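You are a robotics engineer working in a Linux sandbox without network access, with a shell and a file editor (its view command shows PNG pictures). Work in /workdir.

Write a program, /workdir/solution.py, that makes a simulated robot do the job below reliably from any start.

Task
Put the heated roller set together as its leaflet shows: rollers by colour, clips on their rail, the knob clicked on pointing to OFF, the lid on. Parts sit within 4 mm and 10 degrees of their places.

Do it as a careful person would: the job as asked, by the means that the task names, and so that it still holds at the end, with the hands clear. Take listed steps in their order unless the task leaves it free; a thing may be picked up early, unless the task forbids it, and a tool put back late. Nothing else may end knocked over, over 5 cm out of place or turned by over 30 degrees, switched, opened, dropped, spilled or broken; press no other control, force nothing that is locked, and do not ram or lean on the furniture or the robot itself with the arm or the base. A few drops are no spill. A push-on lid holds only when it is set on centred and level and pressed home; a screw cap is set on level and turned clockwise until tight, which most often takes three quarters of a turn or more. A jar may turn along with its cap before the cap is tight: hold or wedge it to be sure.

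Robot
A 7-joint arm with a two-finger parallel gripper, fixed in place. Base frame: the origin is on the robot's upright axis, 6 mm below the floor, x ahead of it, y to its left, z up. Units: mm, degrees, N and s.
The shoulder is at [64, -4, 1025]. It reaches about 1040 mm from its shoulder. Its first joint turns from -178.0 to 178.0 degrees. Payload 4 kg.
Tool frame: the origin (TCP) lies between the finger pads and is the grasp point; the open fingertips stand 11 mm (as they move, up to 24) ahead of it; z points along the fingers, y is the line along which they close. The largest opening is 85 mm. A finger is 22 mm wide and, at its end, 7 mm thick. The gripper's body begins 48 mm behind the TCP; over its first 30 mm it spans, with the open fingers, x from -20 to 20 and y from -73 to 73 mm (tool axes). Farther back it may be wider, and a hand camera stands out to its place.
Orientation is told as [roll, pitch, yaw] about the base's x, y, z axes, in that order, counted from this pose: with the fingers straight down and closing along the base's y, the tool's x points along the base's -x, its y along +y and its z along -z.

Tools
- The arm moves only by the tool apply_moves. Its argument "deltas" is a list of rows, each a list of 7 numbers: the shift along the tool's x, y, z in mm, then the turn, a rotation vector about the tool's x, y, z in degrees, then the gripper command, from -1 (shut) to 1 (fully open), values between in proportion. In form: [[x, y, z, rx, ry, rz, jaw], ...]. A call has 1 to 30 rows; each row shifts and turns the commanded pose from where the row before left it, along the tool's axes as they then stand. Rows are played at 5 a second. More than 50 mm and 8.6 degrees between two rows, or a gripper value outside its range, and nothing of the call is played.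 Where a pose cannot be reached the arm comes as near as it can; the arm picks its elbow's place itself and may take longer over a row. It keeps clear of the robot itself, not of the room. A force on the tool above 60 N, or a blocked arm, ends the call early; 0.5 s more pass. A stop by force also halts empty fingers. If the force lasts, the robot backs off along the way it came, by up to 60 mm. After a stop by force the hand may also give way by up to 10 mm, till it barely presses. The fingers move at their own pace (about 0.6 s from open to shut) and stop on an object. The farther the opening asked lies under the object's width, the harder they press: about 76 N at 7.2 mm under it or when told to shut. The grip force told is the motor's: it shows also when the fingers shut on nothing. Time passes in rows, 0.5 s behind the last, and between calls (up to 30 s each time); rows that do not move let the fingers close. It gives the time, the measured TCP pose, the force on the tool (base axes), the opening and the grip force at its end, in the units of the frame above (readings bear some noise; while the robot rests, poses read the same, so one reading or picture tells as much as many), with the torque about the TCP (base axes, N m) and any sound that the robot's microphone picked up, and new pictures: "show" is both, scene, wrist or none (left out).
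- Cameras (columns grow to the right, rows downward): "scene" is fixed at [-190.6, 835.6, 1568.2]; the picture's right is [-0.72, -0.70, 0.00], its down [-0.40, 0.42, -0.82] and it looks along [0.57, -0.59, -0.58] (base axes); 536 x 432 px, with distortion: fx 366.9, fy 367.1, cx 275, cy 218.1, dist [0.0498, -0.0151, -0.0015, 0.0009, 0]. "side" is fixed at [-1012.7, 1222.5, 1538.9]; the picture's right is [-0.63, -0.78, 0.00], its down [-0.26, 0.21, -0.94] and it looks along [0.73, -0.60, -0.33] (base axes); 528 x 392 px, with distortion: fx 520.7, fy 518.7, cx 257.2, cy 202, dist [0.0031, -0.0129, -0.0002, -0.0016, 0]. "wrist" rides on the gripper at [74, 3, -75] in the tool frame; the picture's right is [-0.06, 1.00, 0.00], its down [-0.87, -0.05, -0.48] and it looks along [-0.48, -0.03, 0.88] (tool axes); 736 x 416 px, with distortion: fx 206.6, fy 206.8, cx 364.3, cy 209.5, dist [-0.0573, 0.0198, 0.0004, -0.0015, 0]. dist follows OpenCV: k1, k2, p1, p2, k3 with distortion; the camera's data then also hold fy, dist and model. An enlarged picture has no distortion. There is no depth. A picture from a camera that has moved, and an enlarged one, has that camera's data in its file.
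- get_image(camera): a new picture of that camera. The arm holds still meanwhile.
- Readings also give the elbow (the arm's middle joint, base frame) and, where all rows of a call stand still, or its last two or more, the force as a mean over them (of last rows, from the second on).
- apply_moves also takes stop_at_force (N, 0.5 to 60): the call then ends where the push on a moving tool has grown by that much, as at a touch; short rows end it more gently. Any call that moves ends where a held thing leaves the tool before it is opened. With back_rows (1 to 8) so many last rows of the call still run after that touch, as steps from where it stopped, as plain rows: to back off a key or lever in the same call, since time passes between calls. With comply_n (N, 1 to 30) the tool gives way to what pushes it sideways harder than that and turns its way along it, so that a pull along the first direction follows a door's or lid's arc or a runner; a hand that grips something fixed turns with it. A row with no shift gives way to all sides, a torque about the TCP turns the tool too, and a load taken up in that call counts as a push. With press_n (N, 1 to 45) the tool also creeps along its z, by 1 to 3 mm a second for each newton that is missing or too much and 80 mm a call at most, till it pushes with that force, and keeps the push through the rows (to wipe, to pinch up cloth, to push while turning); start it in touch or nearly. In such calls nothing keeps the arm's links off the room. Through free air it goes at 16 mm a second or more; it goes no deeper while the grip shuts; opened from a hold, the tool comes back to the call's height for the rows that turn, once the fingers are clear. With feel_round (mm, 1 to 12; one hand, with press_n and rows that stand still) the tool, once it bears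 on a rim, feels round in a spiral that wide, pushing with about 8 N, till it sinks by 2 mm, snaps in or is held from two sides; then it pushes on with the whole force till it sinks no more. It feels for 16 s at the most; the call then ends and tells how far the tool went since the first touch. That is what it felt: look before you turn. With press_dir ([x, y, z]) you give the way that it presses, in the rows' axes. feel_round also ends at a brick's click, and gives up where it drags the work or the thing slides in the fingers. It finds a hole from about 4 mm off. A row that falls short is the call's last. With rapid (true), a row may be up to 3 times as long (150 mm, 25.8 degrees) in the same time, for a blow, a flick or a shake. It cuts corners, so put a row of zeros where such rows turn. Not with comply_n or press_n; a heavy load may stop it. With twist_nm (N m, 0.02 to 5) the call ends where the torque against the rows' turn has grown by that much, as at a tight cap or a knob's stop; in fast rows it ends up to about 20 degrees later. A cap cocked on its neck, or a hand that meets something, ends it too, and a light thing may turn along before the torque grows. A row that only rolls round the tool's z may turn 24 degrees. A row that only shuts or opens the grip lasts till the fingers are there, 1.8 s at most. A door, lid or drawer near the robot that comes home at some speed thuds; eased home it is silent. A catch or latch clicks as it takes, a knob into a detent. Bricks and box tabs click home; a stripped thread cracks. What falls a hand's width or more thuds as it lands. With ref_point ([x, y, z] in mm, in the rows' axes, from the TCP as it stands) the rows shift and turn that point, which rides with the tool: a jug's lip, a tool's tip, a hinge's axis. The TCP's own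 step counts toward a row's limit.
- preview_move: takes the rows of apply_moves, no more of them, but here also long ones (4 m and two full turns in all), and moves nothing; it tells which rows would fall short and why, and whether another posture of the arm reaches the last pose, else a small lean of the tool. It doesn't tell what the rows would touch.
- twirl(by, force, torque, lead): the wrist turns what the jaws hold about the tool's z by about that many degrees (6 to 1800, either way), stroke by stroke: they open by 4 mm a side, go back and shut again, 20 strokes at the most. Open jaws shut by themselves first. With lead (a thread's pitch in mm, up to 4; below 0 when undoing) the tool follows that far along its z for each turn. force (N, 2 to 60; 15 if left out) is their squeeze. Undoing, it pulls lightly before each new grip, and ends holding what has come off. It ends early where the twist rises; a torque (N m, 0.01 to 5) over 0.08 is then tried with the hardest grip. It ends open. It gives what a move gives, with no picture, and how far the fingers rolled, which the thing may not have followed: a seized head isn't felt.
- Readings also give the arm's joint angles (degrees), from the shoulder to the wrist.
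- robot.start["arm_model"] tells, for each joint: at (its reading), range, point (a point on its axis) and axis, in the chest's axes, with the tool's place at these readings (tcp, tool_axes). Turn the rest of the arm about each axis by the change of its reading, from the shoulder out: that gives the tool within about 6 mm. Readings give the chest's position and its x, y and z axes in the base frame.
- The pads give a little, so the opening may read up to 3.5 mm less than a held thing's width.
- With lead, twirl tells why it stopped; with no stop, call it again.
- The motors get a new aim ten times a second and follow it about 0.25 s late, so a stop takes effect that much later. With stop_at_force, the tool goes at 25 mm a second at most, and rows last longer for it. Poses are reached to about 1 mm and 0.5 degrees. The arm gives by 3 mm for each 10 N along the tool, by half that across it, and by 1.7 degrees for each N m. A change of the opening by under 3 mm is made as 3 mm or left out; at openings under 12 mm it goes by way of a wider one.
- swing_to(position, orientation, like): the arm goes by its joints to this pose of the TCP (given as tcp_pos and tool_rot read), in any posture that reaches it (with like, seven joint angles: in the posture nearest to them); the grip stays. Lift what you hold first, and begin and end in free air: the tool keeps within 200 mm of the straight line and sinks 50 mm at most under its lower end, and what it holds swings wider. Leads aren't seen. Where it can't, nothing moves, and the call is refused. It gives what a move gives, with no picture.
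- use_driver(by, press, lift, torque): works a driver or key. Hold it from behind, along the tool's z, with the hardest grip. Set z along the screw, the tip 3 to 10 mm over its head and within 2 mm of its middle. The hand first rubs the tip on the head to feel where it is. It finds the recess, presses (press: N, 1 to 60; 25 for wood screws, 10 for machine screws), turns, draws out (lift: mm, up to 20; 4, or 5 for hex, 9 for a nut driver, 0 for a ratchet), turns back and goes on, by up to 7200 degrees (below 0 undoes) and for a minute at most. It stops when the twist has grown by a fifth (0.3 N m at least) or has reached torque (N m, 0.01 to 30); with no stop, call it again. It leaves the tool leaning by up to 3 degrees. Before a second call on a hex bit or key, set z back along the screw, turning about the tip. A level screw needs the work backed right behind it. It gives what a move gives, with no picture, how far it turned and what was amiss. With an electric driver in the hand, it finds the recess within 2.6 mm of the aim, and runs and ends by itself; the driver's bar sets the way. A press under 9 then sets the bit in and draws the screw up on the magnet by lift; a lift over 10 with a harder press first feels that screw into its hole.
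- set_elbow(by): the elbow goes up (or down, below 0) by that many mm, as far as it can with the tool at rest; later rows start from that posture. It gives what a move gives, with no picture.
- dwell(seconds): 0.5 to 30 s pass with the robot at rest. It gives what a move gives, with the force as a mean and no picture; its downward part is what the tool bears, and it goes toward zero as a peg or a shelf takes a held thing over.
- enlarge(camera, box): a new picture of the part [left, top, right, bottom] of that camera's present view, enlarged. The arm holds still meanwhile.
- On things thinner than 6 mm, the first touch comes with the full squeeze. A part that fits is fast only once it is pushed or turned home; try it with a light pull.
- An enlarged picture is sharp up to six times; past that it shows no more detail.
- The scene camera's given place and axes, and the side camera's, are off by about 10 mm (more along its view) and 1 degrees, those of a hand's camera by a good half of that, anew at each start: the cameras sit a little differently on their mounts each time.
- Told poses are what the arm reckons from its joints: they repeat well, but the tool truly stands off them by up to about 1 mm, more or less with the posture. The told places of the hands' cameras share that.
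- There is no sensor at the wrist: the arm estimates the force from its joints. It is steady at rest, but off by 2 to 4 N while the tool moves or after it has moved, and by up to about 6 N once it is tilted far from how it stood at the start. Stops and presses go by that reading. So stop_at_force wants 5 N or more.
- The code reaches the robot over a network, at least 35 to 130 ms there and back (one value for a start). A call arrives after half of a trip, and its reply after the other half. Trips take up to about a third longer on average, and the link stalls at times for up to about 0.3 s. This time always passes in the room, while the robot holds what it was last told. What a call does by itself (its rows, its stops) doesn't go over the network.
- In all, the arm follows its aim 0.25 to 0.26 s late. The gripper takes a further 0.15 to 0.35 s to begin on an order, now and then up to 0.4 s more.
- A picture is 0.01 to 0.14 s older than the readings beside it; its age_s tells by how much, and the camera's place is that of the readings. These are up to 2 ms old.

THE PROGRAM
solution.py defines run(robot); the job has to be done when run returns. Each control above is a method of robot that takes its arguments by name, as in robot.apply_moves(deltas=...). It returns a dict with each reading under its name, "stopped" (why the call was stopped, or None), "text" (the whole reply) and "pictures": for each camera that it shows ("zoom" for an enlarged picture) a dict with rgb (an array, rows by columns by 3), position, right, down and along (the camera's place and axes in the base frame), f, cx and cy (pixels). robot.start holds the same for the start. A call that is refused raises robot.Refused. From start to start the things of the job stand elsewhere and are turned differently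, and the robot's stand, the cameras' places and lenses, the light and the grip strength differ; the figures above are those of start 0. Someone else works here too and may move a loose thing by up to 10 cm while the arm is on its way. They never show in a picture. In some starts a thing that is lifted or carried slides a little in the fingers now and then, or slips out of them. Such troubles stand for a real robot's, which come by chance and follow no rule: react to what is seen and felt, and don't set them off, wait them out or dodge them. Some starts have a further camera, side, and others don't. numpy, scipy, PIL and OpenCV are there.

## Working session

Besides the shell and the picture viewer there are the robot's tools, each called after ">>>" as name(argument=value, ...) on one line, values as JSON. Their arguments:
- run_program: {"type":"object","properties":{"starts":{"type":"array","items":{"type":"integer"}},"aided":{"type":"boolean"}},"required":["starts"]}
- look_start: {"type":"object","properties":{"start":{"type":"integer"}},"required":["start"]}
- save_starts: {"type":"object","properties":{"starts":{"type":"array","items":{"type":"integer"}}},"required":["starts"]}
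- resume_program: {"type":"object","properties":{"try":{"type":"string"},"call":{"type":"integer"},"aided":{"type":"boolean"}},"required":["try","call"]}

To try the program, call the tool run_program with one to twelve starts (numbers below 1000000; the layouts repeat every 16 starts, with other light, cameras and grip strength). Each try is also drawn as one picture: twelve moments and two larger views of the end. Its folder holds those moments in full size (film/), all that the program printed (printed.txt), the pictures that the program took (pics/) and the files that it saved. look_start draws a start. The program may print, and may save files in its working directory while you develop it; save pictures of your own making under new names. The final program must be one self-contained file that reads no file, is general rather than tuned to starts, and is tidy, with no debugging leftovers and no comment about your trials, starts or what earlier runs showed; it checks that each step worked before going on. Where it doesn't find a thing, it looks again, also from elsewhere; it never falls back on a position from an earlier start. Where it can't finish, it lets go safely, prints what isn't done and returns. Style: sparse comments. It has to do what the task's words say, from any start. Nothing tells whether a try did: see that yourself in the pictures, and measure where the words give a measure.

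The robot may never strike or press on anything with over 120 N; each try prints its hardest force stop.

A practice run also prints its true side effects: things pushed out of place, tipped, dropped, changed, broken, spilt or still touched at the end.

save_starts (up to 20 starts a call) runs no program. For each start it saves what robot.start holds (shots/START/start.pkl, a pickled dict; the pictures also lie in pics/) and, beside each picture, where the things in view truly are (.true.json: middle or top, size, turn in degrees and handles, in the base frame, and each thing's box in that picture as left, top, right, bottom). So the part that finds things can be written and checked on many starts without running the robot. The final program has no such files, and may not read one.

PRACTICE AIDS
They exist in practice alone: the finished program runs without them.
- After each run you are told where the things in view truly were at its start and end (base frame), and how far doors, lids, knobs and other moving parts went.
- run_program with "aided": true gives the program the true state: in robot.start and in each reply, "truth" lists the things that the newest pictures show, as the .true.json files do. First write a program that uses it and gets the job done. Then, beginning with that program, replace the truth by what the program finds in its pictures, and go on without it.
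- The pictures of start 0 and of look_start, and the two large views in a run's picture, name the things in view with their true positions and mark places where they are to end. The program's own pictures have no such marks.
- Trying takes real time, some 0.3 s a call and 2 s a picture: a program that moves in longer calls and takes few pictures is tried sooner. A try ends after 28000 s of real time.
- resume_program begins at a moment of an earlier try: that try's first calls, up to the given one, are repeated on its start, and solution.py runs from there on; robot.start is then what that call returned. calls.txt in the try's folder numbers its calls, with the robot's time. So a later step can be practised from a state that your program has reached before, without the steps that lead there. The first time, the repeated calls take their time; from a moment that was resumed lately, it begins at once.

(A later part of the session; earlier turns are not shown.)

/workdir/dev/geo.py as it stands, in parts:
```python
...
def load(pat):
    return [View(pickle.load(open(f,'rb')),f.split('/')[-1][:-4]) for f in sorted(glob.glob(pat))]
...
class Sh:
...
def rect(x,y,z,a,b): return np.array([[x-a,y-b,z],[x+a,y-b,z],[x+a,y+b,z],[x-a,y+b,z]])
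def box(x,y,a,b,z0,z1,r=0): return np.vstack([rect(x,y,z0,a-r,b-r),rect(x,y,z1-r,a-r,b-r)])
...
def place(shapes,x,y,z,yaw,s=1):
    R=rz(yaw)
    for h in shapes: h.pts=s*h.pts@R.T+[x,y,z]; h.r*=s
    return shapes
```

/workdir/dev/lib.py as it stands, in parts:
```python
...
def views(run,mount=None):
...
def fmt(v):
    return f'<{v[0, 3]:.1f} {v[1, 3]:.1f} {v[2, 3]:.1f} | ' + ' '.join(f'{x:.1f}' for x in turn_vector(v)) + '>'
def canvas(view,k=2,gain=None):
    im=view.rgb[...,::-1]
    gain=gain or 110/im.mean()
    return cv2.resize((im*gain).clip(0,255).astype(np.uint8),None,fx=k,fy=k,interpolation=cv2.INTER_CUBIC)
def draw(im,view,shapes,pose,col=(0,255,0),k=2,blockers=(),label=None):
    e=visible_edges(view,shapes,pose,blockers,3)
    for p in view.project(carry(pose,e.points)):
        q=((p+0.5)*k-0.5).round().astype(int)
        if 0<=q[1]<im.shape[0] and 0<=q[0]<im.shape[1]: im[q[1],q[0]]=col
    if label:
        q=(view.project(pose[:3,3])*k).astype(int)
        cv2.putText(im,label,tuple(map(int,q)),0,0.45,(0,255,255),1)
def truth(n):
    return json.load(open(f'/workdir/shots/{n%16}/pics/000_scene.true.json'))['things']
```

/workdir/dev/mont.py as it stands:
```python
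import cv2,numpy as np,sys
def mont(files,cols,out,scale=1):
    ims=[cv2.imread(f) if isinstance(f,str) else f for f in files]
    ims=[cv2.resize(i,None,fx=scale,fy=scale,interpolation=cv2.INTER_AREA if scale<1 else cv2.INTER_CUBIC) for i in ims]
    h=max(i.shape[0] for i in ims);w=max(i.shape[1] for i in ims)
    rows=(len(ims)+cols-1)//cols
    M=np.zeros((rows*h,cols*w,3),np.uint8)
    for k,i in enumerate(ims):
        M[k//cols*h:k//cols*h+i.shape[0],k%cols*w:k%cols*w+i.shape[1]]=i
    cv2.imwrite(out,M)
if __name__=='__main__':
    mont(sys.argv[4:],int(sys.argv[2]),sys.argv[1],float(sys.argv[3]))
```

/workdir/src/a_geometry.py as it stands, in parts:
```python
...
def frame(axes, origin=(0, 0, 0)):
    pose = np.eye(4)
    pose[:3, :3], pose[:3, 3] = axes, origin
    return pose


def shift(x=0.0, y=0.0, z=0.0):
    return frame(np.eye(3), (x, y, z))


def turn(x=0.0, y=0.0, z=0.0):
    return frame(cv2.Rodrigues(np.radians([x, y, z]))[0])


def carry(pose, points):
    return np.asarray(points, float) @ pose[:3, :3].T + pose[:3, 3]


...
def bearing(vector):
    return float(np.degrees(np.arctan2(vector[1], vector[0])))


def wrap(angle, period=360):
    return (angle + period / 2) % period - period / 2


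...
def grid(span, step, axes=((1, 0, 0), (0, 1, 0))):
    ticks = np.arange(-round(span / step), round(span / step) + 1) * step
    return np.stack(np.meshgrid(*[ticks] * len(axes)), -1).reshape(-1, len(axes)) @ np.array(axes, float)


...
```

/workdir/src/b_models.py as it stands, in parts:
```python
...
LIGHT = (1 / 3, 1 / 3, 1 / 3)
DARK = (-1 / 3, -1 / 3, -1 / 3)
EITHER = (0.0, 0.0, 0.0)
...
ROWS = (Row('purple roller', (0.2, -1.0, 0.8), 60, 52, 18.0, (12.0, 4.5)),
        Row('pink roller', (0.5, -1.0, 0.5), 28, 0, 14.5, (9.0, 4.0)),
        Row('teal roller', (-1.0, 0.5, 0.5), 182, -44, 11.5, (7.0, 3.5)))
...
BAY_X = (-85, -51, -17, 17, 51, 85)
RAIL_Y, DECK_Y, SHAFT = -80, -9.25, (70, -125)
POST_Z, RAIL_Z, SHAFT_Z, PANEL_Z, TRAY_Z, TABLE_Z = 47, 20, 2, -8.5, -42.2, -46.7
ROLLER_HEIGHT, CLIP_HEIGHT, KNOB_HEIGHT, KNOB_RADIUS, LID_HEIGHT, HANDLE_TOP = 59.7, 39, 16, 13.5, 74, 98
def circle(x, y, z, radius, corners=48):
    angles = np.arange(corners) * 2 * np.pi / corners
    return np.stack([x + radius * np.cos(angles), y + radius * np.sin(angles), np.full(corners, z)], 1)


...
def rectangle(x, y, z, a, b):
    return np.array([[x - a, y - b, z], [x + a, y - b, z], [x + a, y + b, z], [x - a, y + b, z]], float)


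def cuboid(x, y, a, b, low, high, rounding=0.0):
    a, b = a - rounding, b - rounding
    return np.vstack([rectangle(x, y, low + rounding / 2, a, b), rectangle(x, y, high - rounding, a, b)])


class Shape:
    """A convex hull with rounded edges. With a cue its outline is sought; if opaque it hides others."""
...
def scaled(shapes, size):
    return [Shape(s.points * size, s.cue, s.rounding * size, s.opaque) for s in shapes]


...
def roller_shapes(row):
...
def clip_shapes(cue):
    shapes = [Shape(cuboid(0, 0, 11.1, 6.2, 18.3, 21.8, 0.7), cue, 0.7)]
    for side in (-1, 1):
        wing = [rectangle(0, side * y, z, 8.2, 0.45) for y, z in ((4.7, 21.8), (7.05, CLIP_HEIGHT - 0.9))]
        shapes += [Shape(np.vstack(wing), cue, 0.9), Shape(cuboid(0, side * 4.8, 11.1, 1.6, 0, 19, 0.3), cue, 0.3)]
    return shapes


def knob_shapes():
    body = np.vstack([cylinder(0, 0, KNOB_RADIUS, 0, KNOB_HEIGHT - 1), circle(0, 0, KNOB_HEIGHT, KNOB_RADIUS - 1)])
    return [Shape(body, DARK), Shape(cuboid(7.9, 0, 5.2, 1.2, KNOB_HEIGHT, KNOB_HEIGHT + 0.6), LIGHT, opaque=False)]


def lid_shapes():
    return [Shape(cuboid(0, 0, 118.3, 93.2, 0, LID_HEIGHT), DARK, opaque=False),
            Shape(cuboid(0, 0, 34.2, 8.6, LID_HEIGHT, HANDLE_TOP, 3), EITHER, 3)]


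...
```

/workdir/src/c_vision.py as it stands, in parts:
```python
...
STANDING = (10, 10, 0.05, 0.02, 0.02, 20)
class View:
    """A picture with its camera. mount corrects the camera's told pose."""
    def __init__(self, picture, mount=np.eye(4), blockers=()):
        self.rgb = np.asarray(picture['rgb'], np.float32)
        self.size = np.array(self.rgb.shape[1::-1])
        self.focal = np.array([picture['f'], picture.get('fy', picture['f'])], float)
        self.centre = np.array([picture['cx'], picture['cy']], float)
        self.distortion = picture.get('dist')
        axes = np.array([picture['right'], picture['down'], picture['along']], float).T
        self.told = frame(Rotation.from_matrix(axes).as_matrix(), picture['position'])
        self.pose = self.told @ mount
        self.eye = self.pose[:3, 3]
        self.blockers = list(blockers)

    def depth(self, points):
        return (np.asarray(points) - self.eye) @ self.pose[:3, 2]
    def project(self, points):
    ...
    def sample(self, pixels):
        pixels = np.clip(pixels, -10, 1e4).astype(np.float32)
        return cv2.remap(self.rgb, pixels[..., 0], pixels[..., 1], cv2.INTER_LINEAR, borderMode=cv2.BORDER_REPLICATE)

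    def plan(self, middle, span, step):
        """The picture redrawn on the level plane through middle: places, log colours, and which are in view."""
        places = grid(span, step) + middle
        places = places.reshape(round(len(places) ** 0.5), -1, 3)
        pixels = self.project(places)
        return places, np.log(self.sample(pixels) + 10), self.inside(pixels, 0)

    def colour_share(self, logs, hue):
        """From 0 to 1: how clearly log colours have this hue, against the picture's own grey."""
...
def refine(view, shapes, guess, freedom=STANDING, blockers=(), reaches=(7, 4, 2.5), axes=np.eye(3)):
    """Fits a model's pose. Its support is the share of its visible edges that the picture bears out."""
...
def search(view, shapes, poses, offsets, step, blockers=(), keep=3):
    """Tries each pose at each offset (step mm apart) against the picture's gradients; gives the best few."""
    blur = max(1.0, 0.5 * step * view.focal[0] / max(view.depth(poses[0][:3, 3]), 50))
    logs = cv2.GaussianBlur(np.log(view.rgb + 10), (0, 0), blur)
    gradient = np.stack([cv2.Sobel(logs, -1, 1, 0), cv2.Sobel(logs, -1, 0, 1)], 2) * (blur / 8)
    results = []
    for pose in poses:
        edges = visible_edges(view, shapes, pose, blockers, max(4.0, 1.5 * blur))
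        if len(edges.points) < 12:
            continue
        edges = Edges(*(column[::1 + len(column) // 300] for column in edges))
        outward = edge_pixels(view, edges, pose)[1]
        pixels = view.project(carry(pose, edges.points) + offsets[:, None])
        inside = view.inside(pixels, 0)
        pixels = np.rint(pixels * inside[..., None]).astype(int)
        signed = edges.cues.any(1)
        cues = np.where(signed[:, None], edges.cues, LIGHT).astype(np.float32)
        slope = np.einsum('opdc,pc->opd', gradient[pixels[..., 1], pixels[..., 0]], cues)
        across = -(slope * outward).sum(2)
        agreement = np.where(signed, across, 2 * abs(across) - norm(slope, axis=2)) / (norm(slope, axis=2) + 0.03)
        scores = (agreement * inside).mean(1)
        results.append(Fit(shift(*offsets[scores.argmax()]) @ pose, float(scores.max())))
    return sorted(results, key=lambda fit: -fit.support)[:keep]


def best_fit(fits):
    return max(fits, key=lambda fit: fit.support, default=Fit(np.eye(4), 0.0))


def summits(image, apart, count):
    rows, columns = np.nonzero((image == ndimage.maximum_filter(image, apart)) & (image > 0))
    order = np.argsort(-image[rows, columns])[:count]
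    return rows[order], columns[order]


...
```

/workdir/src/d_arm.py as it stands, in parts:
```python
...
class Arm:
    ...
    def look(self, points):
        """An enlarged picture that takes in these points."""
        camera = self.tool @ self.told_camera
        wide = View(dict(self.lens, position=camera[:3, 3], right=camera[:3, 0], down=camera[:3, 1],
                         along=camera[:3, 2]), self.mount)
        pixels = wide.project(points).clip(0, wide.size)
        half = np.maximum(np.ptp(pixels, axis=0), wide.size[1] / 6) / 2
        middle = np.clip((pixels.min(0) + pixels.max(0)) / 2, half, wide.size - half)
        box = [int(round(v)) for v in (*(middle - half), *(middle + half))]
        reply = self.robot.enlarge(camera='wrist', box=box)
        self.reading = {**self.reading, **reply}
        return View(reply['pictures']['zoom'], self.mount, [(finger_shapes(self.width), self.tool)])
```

View /tmp/l.png

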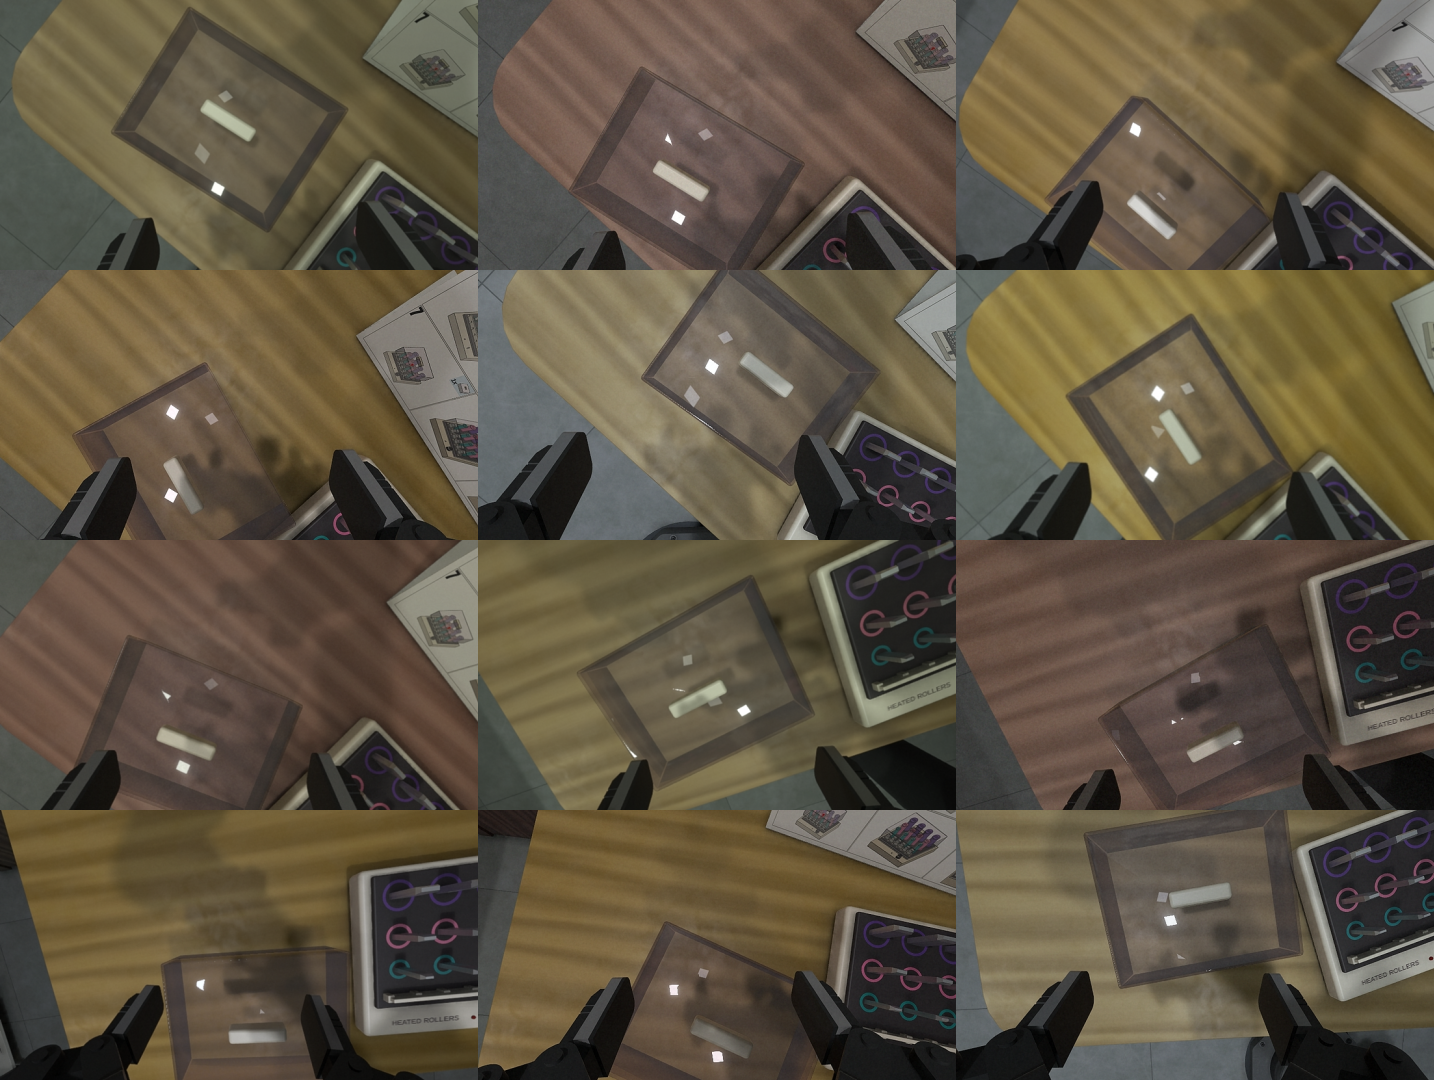

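```bash
cd /workdir
python3 - <<'E'
import re
s=open('/workdir/src/b_models.py').read()
s=s.replace('''def lid_shapes():
    return [Shape(cuboid(0, 0, 118.3, 93.2, 0, LID_HEIGHT), DARK, opaque=False),
''','''def tray_shapes():
    rim = np.vstack([circle(x, y, 14, 10, 16) for x, y, _ in rectangle(0, 0, 0, 117.5, 143)])
    return [Shape(rim, EITHER, opaque=False)] + [Shape(cuboid(-38, y, 69.5, 2.5, 4.5, 24.5), DARK) for y in TRAY_RAILS]


def lid_shapes():
    return [Shape(cuboid(0, 0, 118.3, 93.2, 0, LID_HEIGHT), DARK, opaque=False),
            Shape(rectangle(0, 0, 0, 115.8, 90.7), LIGHT, opaque=False),
''')
s=s.replace("RAIL_Y, DECK_Y, SHAFT = -80, -9.25, (70, -125)","RAIL_Y, DECK_Y, SHAFT, TRAY_RAILS = -80, -9.25, (70, -125), (-72, -120)")
open('/workdir/src/b_models.py','w').write(s)
s=open('/workdir/src/c_vision.py').read()
s=s.replace('''        self.blockers = list(blockers)
''','''        self.blockers = list(blockers)
        self.clear = ~self.covered(self.blockers, 4)
''')
s=s.replace('''    def plan(self, middle, span, step):
        """The picture redrawn on the level plane through middle: places, log colours, and which are in view."""
        places = grid(span, step) + middle
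        places = places.reshape(round(len(places) ** 0.5), -1, 3)
        pixels = self.project(places)
        return places, np.log(self.sample(pixels) + 10), self.inside(pixels, 0)
''','''    def covered(self, models, margin=0):
        """Which pixels these models (pairs of shapes and pose) take up."""
        mask = np.zeros(self.rgb.shape[:2], np.uint8)
        for shapes, pose in models:
            for shape in shapes:
                outline = cv2.convexHull(self.project(carry(pose, shape.points)).clip(-3e4, 3e4).astype(np.int32))
                cv2.fillConvexPoly(mask, outline, 1)
        return cv2.dilate(mask, np.ones((2 * margin + 1,) * 2, np.uint8)) > 0

    def lookup(self, mask, points):
        pixels = self.project(points)
        inside = self.inside(pixels, 0)
        pixels = np.rint(pixels * inside[..., None]).astype(int)
        return mask[pixels[..., 1], pixels[..., 0]] & inside

    def plan(self, middle, span, step):
        """The picture redrawn on the level plane through middle: places, log colours, and which are in view."""
        places = grid(span, step) + middle
        places = places.reshape(round(len(places) ** 0.5), -1, 3)
        return places, np.log(self.sample(self.project(places)) + 10), self.lookup(self.clear, places)
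''')
s=s.replace('''* (blur / 8)
    results''','''* (blur / 8)
    gradient[~view.clear] = 0
    results''')
open('/workdir/src/c_vision.py','w').write(s)
s=open('/workdir/src/d_arm.py').read()
s=s.replace('''        reply = self.robot.enlarge(camera='wrist', box=box)
        self.reading = {**self.reading, **reply}
        return View(reply['pictures']['zoom'], self.mount''','''        picture = self.robot.enlarge(camera='wrist', box=box)['pictures']['zoom']
        return View(picture, self.mount''')
open('/workdir/src/d_arm.py','w').write(s)
E
cat > /tmp/t.py <<'E'
exec(open('/workdir/dev/lib.py').read())
def locate(view, shapes, guess, span, step, yaws, freedom=STANDING, blockers=()):
    fits=[]
    spacing = yaws[1]-yaws[0]
    for rough in search(view, shapes, [spun(guess,yaw) for yaw in yaws], grid(span, step), step, blockers):
        for close in search(view, shapes, [spun(rough.pose, spacing*k/3) for k in range(-2,3)], grid(1.5*step, step/2.5), step/2.5, blockers, 1):
            fits.append(refine(view, shapes, close.pose, freedom, blockers))
    return best_fit(fits)
def spun(pose,yaw): return frame((turn(z=yaw)@pose)[:3,:3],pose[:3,3])
ims=[]
for n in (1,2,4,6,8,12,13,15):
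    (mount,heater,s),V=views(f'runs/006_start{n}')
    for name,sh,x,ids,yaws in (('tray',tray_shapes(),300,(6,7),range(0,360,6)),('lid',lid_shapes(),-300,(9,10),range(0,180,6))):
        sh=scaled(sh,s); out=[]
        for i in ids:
            t=time.time()
            f=locate(V[i],sh,heater@shift(x*s,-45*s,TABLE_Z*s),150,10,yaws)
            out.append(f'{fmt(inv(heater)@f.pose)} {f.support:.2f} {time.time()-t:.1f}s')
        print(n,name,*out)
E
python3 /tmp/t.py
```

```text
1 tray <281.9 -28.0 -42.7 | 0.0 -0.0 -13.1> 0.64 3.2s <282.3 -27.8 -42.7 | -0.0 0.0 -12.9> 0.64 3.0s
1 lid <-293.2 8.5 -42.7 | 0.0 -0.0 4.1> 0.99 1.7s <-293.2 8.4 -42.7 | -0.0 0.0 4.1> 0.98 1.7s
2 tray <243.2 -23.9 -41.4 | -0.0 -0.0 178.7> 0.45 3.0s <244.1 11.1 -41.4 | 0.0 0.0 -0.0> 0.70 2.9s
2 lid <-257.4 -55.5 -41.4 | -0.0 -0.0 12.0> 0.99 1.7s <-257.4 -56.0 -41.4 | -0.0 -0.0 12.0> 0.90 1.6s
4 tray <288.9 -85.0 -46.0 | -0.0 -0.0 -0.2> 0.68 3.0s <289.4 -84.5 -46.0 | 0.0 0.0 -0.1> 0.69 3.1s
4 lid <-312.1 -94.7 -46.0 | -0.0 0.0 -1.6> 0.94 1.8s <-312.3 -94.0 -46.0 | -0.0 0.0 -1.7> 0.78 1.7s
6 tray <304.6 -32.1 -46.8 | -0.0 0.0 -4.6> 0.67 3.0s <304.3 -32.2 -46.8 | -0.0 -0.0 -4.6> 0.59 3.1s
6 lid <-281.9 -95.2 -46.8 | -0.0 -0.0 -2.6> 0.72 1.7s <-239.9 -52.4 -46.8 | -0.0 0.0 90.1> 0.31 1.7s
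8 tray <276.8 -53.7 -45.4 | -0.0 -0.0 2.5> 0.56 3.1s <274.7 -51.4 -45.4 | -0.0 0.0 2.6> 0.65 3.1s
8 lid <-269.4 -110.5 -45.4 | 0.0 0.0 167.5> 0.74 1.8s <-269.7 -110.1 -45.4 | 0.0 0.0 167.6> 0.98 1.7s
12 tray <250.2 -111.7 -41.2 | -0.0 0.0 -14.5> 0.72 2.7s <250.3 -111.6 -41.2 | -0.0 0.0 -14.5> 0.68 2.6s
12 lid <-242.2 60.3 -41.2 | 0.0 0.0 170.1> 0.98 1.6s <-241.9 60.2 -41.2 | 0.0 -0.0 170.1> 0.96 1.6s
13 tray <280.4 -24.6 -43.1 | -0.0 0.0 8.5> 0.53 2.8s <280.5 -23.3 -43.1 | -0.0 0.0 8.7> 0.61 2.8s
13 lid <-268.5 -33.7 -43.1 | -0.0 0.0 169.5> 0.96 1.6s <-269.1 -34.1 -43.1 | 0.0 0.0 169.6> 0.96 1.6s
15 tray <306.5 -14.7 -44.4 | -0.0 0.0 1.9> 0.60 3.1s <306.1 -14.5 -44.4 | -0.0 0.0 2.1> 0.53 3.1s
15 lid <-277.2 -98.2 -44.4 | -0.0 -0.0 23.7> 0.96 1.9s <-277.1 -97.8 -44.4 | -0.0 -0.0 23.5> 0.96 1.8s
```

```bash
cd /workdir && python3 - <<'E'
s=open('/workdir/src/a_geometry.py').read()
s=s.replace('''def carry(pose, points):''','''def spun(pose, yaw):
    return frame((turn(z=yaw) @ pose)[:3, :3], pose[:3, 3])


def carry(pose, points):''')
open('/workdir/src/a_geometry.py','w').write(s)
s=open('/workdir/src/c_vision.py').read()
s=s.replace('''def summits(image''','''def locate(view, shapes, guess, span, step, yaws, freedom=STANDING, blockers=()):
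    """Seeks a model within span of a guess and at these further yaws, from coarse to fine."""
    fits = []
    nudges = np.arange(-1, 2) * (yaws[1] - yaws[0]) / 3
    for rough in search(view, shapes, [spun(guess, yaw) for yaw in yaws], grid(span, step), step, blockers):
        poses = [spun(rough.pose, yaw) for yaw in nudges]
        for close in search(view, shapes, poses, grid(1.3 * step, step / 3), step / 3, blockers, 1):
            fits.append(refine(view, shapes, close.pose, freedom, blockers))
        if best_fit(fits).support > 0.85:
            break
    return best_fit(fits)


def summits(image''')
s+='''

def stand_out(logs):
    """Log colours less those of the surroundings."""
    return logs - cv2.medianBlur((logs * 44).astype(np.uint8), 61) / 44


def pale(view, logs):
    return np.clip((stand_out(logs).max(-1) - 0.2) / 0.2, 0, 1) * (np.ptp(logs, axis=-1) < 0.4) * (logs[..., 2] < logs[..., 1] + 0.08)


def black(view, logs):
    return np.clip((-stand_out(logs).max(-1) - 0.3) / 0.2, 0, 1) * (np.ptp(logs, axis=-1) < 0.3)


def find_parts(view, kind, floor, span, blockers=(), most=6):
    """Upright parts of one kind within span of a place on their floor, the clearest first."""
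    places, logs, inside = view.plan(floor + (0, 0, 0.65 * kind.height), span, 1.5)
    tinted = kind.tint(view, logs) * inside * ~view.lookup(view.covered(blockers, 3), places)
    found = []
    for _ in range(most + 4):
        density = ndimage.gaussian_filter(tinted, kind.radius / 2.2)
        if density.max() < 0.25 or len(found) == most:
            break
        seed = places[np.unravel_index(density.argmax(), density.shape)]
        others = [*blockers, *((kind.shapes, fit.pose) for fit in found)]
        fit = locate(view, kind.shapes, shift(*seed[:2], floor[2]), 18, 2, range(0, kind.period, 15), STANDING, others)
        if fit.support > 0.45 and all(norm((fit.pose - other.pose)[:2, 3]) > kind.radius for other in found):
            found.append(fit)
            tinted[view.lookup(view.covered([(kind.shapes, fit.pose)], 3), places)] = 0
        else:
            tinted[norm(places - seed, axis=-1) < kind.radius] = 0
    return sorted(found, key=lambda fit: -fit.support)
'''
open('/workdir/src/c_vision.py','w').write(s)
E
cat > /tmp/t.py <<'E'
exec(open('/workdir/dev/lib.py').read())
K=namedtuple('K','name shapes height radius period tint')
ims=[]
for n in (1,2,4,6,8,12,13,15):
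    (mount,heater,s),V=views(f'runs/006_start{n}')
    T=truth(n)
    kinds=[K(r.name,scaled(roller_shapes(r),s),60*s,r.radius*s,180,lambda v,l,h=r.hue:v.colour_share(l,h)) for r in ROWS]
    kinds+=[K('clip',scaled(clip_shapes(LIGHT),s),39*s,12*s,180,pale),K('knob',scaled(knob_shapes(),s),16*s,13.5*s,360,black)]
    for i in (6,7):
        v=V[i]; im=canvas(v); bl=[]; line=f'{n} {i}:'; t=time.time()
        for j,k in enumerate(kinds):
            fs=find_parts(v,k,carry(heater,s*np.array([300,-45,TRAY_Z])),220,bl+[(scaled([Shape(cuboid(0,-27,126,117,TABLE_Z,0)),Shape(cuboid(0,0,100,60,0,47))],s),heater)],most=(4,4,4,6,1)[j])
            line+=' |'
            for f in fs:
                draw(im,v,k.shapes,f.pose,blockers=bl,label=f'{f.support:.2f}')
                line+=f' {f.support:.2f}'
                if j<4:
                    tt=min(T[1:],key=lambda t:norm(np.array(t['centre'][:2])-f.pose[:2,3]))
                    e=norm(np.array(tt['centre'][:2])-f.pose[:2,3]); w=abs(wrap(tt['yaw']-bearing(f.pose[:,0]),180))
                    if (e>2 or w>3) and (j<3 or e<12): line+=f'(!{e:.1f},{w:.0f})'
            bl+=[(k.shapes,f.pose) for f in fs]
        print(line,f'{time.time()-t:.1f}s')
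        cv2.imwrite(f'/tmp/d_{n}_{i}.png',im)
E
python3 /tmp/t.py
```

```text
1 6: | 0.82 0.82 0.80 0.74 | 0.77 0.71 0.68 0.63 | 0.82 0.80(!0.6,5) 0.77 0.74 | 0.69(!4.6,0) 0.63 | 0.45 4.0s
1 7: | 0.86 0.78 0.77 0.72 | 0.85 0.84(!0.6,5) 0.80 0.71 | 0.86 0.82 0.81 0.79 | 0.75 0.73 0.64 | 0.60 3.8s
2 6: | 0.84 0.80 0.77 0.75 | 0.76 0.76 0.71 0.70 | 0.84 0.82 0.80 0.71 | 0.47 0.45 | 0.73 4.1s
2 7: | 0.81 0.81 0.78 0.69 | 0.81 0.71 0.65 0.64 | 0.87 0.82 0.77 0.76 | 0.53 0.52 0.48 | 0.68 4.5s
4 6: | 0.84 0.81 0.75 0.73 | 0.83 0.73(!0.6,3) 0.70 0.67 | 0.85 0.82(!1.2,4) 0.81 0.75 | 0.59 0.50 | 0.62 4.1s
4 7: | 0.81 0.79 0.77 0.68 | 0.85 0.84 0.76 0.69 | 0.85(!0.5,3) 0.84(!1.2,8) 0.82(!0.2,5) 0.73 | 0.62 0.53 0.52 0.49 0.45 | 0.93 4.1s
6 6: | 0.84 0.81 0.79 0.79 | 0.78 0.75 0.71(!0.9,3) 0.70(!1.7,4) | 0.85 0.83 0.82(!0.8,4) 0.82 | 0.58(!8.2,2) 0.58(!3.6,6) | 0.55 4.2s
6 7: | 0.88 0.86 0.83 0.75 | 0.85 0.78(!2.0,3) 0.77(!0.9,5) 0.70 | 0.88(!1.3,3) 0.86 0.86 0.76 | 0.71(!3.4,1) 0.52 | 0.96 3.9s
8 6: | 0.86 0.80 0.78 0.78 | 0.80 0.80 0.76 0.74 | 0.91 0.77 0.74 0.74 | 0.79 0.51 | 0.79 4.2s
8 7: | 0.86 0.86 0.86 0.80 | 0.82 0.81 0.67 0.54(!2.1,9) | 0.90 0.88 0.84 0.84 | 0.50 0.46 | 0.69 4.0s
12 6: | 0.82 0.76 0.72 | 0.85 0.82 0.76 0.74 | 0.82 0.80 0.79(!1.2,3) | | 0.57 3.8s
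12 7: | 0.81 0.80 0.78 0.72 | 0.85(!1.5,3) 0.81 0.73 0.70 | 0.89 0.88 0.86 0.74 | 0.57 | 0.55 4.0s
13 6: | 0.80 0.72(!0.5,3) 0.68 0.67 | 0.80 0.75 0.70 0.65 | 0.85 0.85(!0.2,5) 0.81 0.79 | 0.50 | 0.50 4.2s
13 7: | 0.88 0.81 0.77 0.72 | 0.85 0.83 0.72 0.61 | 0.91 0.90 0.88 0.83 | 0.45 | 1.00 4.0s
15 6: | 0.84 0.81(!2.3,0) 0.80(!2.6,1) 0.73 | 0.86 0.75 0.68 0.65(!2.4,1) | 0.86 0.85(!2.2,0) 0.81(!1.4,8) 0.75(!2.1,0) | 0.56(!4.3,0) | 0.90 3.7s
15 7: | 0.85 0.85(!2.6,0) 0.84 0.80(!2.9,1) | 0.86(!2.6,0) 0.84 0.83(!2.4,0) 0.68(!1.7,4) | 0.88(!2.6,1) 0.83 0.81(!2.0,80) 0.77(!2.3,3) | | 0.59 3.9s
```

View /tmp/d_15_7.png

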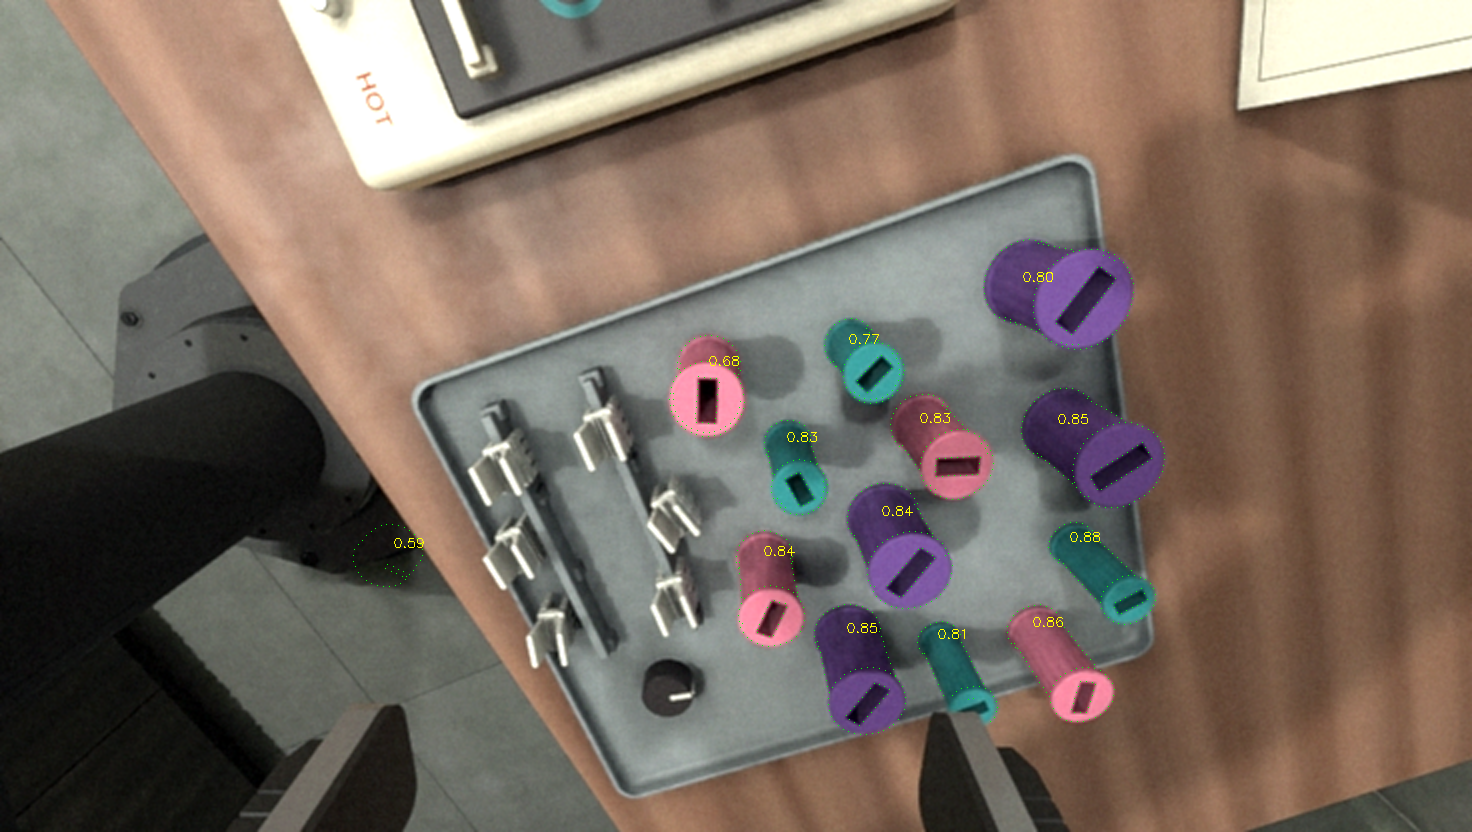

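```bash
cd /workdir && ls runs/003_start0/*.pkl | xargs -n1 basename | tr '\n' ' '; ls runs/005_start0; cat > /tmp/t2.py <<'E'
exec(open('/workdir/dev/lib.py').read())
ims=[]
for f in ['005_start0/choverz','005_start0/hoverz','003_start0/clipF_00','003_start0/clipS_00']:
    try: c=pickle.load(open(f'runs/{f}.pkl','rb'))
    except Exception as e: print(e); continue
    print(f,{k:v for k,v in c.items() if k!='rgb'})
    ims.append(canvas(View(c),1))
mont(ims,2,'/tmp/m.png')
E
python3 /tmp/t2.py | cut -c1-420
```

```text
clipF_00.pkl clipF_10.pkl clipS_00.pkl clipS_01.pkl clipT_00.pkl clipT_01.pkl heater.pkl heater2.pkl heater3.pkl heater4.pkl heaterC_00.pkl heaterC_01.pkl heaterC_10.pkl heaterC_11.pkl heaterF_00.pkl heaterF_01.pkl heaterF_10.pkl heaterF_11.pkl heaterS_00.pkl heaterS_01.pkl heaterT_00.pkl heaterT_01.pkl lid.pkl lid0.pkl lid1.pkl lid2.pkl tray.pkl trayT_00.pkl trayT_01.pkl trayT_02.pkl trayT_10.pkl trayT_11.pkl trayT_12.pkl calls.txt
chover.pkl
choverz.pkl
film
film.png
hover.pkl
hoverz.pkl
inhand.pkl
kdone.pkl
kdonez.pkl
khover.pkl
khoverz.pkl
kpress.pkl
lidA.pkl
pics
printed.txt
solution.py
005_start0/choverz {'position': array([553. , 435.1, 824.6]), 'right': array([ 0.5713, -0.8208,  0.0013]), 'down': array([-0.719 , -0.4997,  0.4831]), 'along': array([-0.3958, -0.2769, -0.8756]), 'f': 1069.0, 'cx': 358.7, 'cy': 90.5, 'age_s': 0.038, 'tcp': [492.9, 391.1, 750.2], 'rot': [0.0, 0.1, -141.8]}
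005_start0/hoverz {'position': array([592. , 535.7, 857.8]), 'right': array([ 0.9846, -0.175 ,  0.0042]), 'down': array([-0.1551, -0.8604,  0.4854]), 'along': array([-0.0814, -0.4786, -0.8743]), 'f': 673.2, 'cx': 358.3, 'cy': 119.8, 'age_s': 0.051, 'tcp': [580.9, 461.5, 783.8], 'rot': [0.1, -0.2, -96.7]}
003_start0/clipF_00 {'position': array([374.5, 234.8, 791.9]), 'right': array([0.0582, 0.998 , 0.0251]), 'down': array([ 0.6597, -0.0573,  0.7493]), 'along': array([ 0.7493, -0.027 , -0.6617]), 'f': 799.9, 'cx': 737.0, 'cy': 198.4, 'age_s': 0.033, 'tcp': [469.8, 232.1, 746.9], 'rot': [0.1, -19.7, -0.3]}
003_start0/clipS_00 {'position': array([475.5, 377.7, 790.7]), 'right': array([0.9614, 0.2738, 0.0263]), 'down': array([ 0.1605, -0.6361,  0.7547]), 'along': array([ 0.2234, -0.7214, -0.6556]), 'f': 807.8, 'cx': 364.0, 'cy': 398.3, 'age_s': 0.052, 'tcp': [504.7, 286.5, 746.5], 'rot': [0.3, -20.2, -71.1]}
```

View /tmp/m.png

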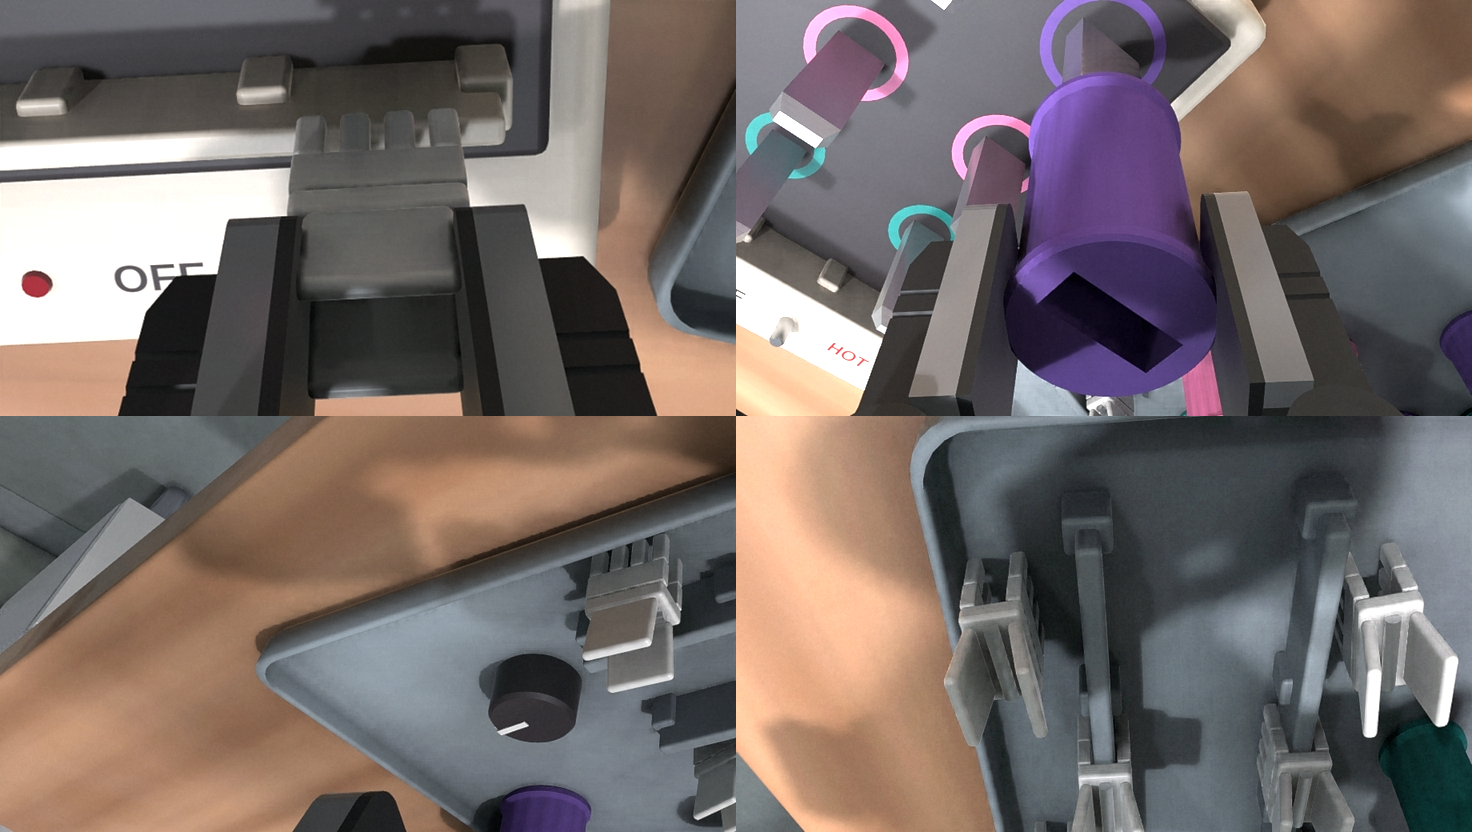

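```bash
cd /workdir && cat dev/t3.py | head -40
```

```text
from geo import *
from mont import mont
import json
hp,cam=pickle.load(open('h2.pkl','rb')); s=hp['pitch']/56
print(s,{k:round(float((v-(22 if k in('y0','y1','y2','dy','ry','ly','sy') else 0))/s),2) for k,v in hp.items()})
O=np.array([hp['x'],hp['y'],hp['z']])+rz(hp['yaw'])[:,1]*22
V=load('/workdir/runs/003_start0/heater?_*.pkl')+load('/workdir/runs/003_start0/trayT_0[01].pkl')
par=dict(sx=70,sy=-125,sr=3,sh=5,bx=126,by=-27,bb=117,bz=-38,br=4,bt=-8.5)
def model(p):
    return place([Sh(np.vstack([circ(p['sx'],p['sy'],z,p['sr']) for z in (-8.4,p['sh'])]),'any'),Sh(circ(p['sx'],p['sy'],p['sh'],p['sr']),'any',solid=False),Sh(box(0,p['by'],p['bx'],p['bb'],p['bz'],-8.5,p['br']),'any',p['br']),Sh(box(0,-9.25,113.3,88.6,-8,0))],*O,hp['yaw'],s)
par,_=fit(V,model,par,[k for k in par if k!='bt'],[12,8,5,3],cam,camfree=False,perview=False)
ims=[draw(V[i],model(par)) for i in (3,4)]
T=json.load(open('/workdir/shots/0/pics/000_scene.true.json'))['things']
V=load('/workdir/runs/003_start0/trayT_*.pkl')+load('/workdir/runs/003_start0/clip?_*.pkl')
par=dict(z=644,L=60,r0=18,r1=14.5,r2=11.5,a0=12,a1=9,a2=7,b0=4.6,b1=4.1,b2=3.6,ft=3,fd=1.5)
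for i,t in enumerate(T[1:13]): par.update({f'x_{i}':t['centre'][0],f'y_{i}':t['centre'][1],f'w_{i}':t['yaw']})
def model(p):
    out=[]
    for i in range(12):
        j=i//4;c=['purple','pink','teal'][j];r=p[f'r{j}'];L=p['L']
        cyl=lambda r,a,b:np.vstack([circ(0,0,a,r,48),circ(0,0,b,r,48)])
        out+=place([Sh(cyl(r,L-p['ft'],L),c),Sh(cyl(r,0,p['ft']),c),Sh(cyl(r-p['fd'],0.5,L-.5),c),Sh(rect(0,0,L,p[f'a{j}'],p[f'b{j}']),'dark',solid=False)],p[f'x_{i}'],p[f'y_{i}'],p['z'],p[f'w_{i}'],s)
    return out
par,_=fit(V,model,par,list(par),[8,4,3],cam,camfree=False,perview=False)
ims+=[draw(V[i],model(par)) for i in (1,7)]
par=dict(z=644,a=11,b=6.3,h0=20,h1=23.5,wa=9.5,wb0=5.8,wb1=8.3,wt=2.4,H=39.5,lb=7,li=4.5,lt=5.6,lu=3.1)
C=[(488,276,114),(517,244,109),(515,205,105)]
for i,t in enumerate(C): par.update({f'x_{i}':t[0],f'y_{i}':t[1],f'w_{i}':t[2],f'z_{i}':644.3})
def model(p):
    out=[]
    for i in range(len(C)):
        sh=[Sh(box(0,0,p['a'],p['b'],p['h0']+.7,p['h1'],.7),'light',.7)]
        for g in(-1,1):
            t=p['wt']/2
            sh+=[Sh(np.vstack([rect(0,g*(p['wb0']-t),p['h1'],p['wa']-.9,t-.9),rect(0,g*(p['wb1']-t),p['H']-.9,p['wa']-.9,t-.9)]),'light',.9)]
            sh+=[Sh(np.vstack([rect(0,g*(p['lb']+p['li'])/2,0.3,p['a']-.3,(p['lb']-p['li'])/2-.3),rect(0,g*(p['lt']+p['lu'])/2,p['h0'],p['a']-.3,(p['lt']-p['lu'])/2-.3)]),'light',.3)]
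        out+=place(sh,p[f'x_{i}'],p[f'y_{i}'],p[f'z_{i}'],p[f'w_{i}'],s)
    return out
par,_=fit(V,model,par,list(par),[8,5,4,3],cam,camfree=False,perview=False)
ims+=[draw(V[i],model(par)) for i in (6,8)]
```

```bash
cd /workdir/dev && cat > t7.py <<'E'
from geo import *
from mont import mont
hp,cam=pickle.load(open('h2.pkl','rb')); s=hp['pitch']/56
V=load('/workdir/runs/003_start0/trayT_*.pkl')+load('/workdir/runs/003_start0/clip?_*.pkl')
par=dict(a=11.1,b=6.2,h0=18.3,h1=21.8,wa=9.1,wb0=6.05,wb1=8.4,wt=2.7,H=39,lt=6.4,lu=3.2,la=11.1,lz=10,t0=3,t1=9,tw=2,to=6.4,ti=3.2,tz=0)
C=[(488,276,114),(517,244,109),(515,205,105)]
for i,t in enumerate(C): par.update({f'x_{i}':t[0],f'y_{i}':t[1],f'w_{i}':t[2]})
def clip(p):
    sh=[Sh(box(0,0,p['a'],p['b'],p['h0']+.7,p['h1'],.7),'any',.7)]
    for g in(-1,1):
        t=p['wt']/2
        sh+=[Sh(np.vstack([rect(0,g*(p['wb0']-t),p['h1'],p['wa']-1,t-1),rect(0,g*(p['wb1']-t),p['H']-1,p['wa']-1,t-1)]),'any',1)]
        sh+=[Sh(box(0,g*(p['lt']+p['lu'])/2,p['la'],(p['lt']-p['lu'])/2,p['lz']+.6,p['h0']+.3,.6),'any',.6)]
        for x in(-p['t1'],-p['t0'],p['t0'],p['t1']):
            sh+=[Sh(box(x,g*(p['to']+p['ti'])/2,p['tw'],(p['to']-p['ti'])/2,p['tz']+.6,p['lz']+1.5,.6),'any',.6)]
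    return sh
par['z']=680.3-42.2*s
def model(p):
    return sum([place(clip(p),p[f'x_{i}'],p[f'y_{i}'],p['z'],p[f'w_{i}'],s) for i in range(3)],[])
par,_=fit(V,model,par,[k for k in par if '_' in k],[8,5],cam,camfree=False,perview=False,verbose=0)
par,_=fit(V,model,par,[k for k in par if k!='z'],[5,4,3],cam,camfree=False,perview=True)
ims=[]
for i,c in ((6,(630,200)),(8,(270,230)),(8,(660,230)),(7,(100,200))):
    im=draw(V[i],model(par)); x=min(max(c[0]-100,0),536); ims.append(im[c[1]-110:c[1]+110,x:x+200])
mont(ims,4,'/tmp/m.png',2)
E
python3 t7.py | tail -2
```

```text
{'a': 11.02, 'b': 6.47, 'h0': 18.04, 'h1': 22.46, 'wa': 8.96, 'wb0': 6.13, 'wb1': 8.37, 'wt': 2.72, 'H': 39.41, 'lt': 6.61, 'lu': 2.91, 'la': 11.02, 'lz': 9.6, 't0': 2.96, 't1': 9.0, 'tw': 1.97, 'to': 6.54, 'ti': 3.14, 'tz': 0.11, 'x_0': 488.31, 'y_0': 277.03, 'w_0': 114.69, 'x_1': 517.03, 'y_1': 245.32, 'w_1': 108.69, 'x_2': 515.45, 'y_2': 205.45, 'w_2': 104.89, 'z': 644.14}
{'clipF': [-0.09, 0.06, -0.12, -0.0, -0.03, 0.01], 'clipS': [-0.13, 0.07, 0.03, -0.01, -0.01, -0.01], 'clipT': [-0.07, -0.04, 0.06, 0.02, -0.01, 0.02], 'trayT': [0.01, -0.21, 0.09, 0.07, 0.0, 0.0]}
```

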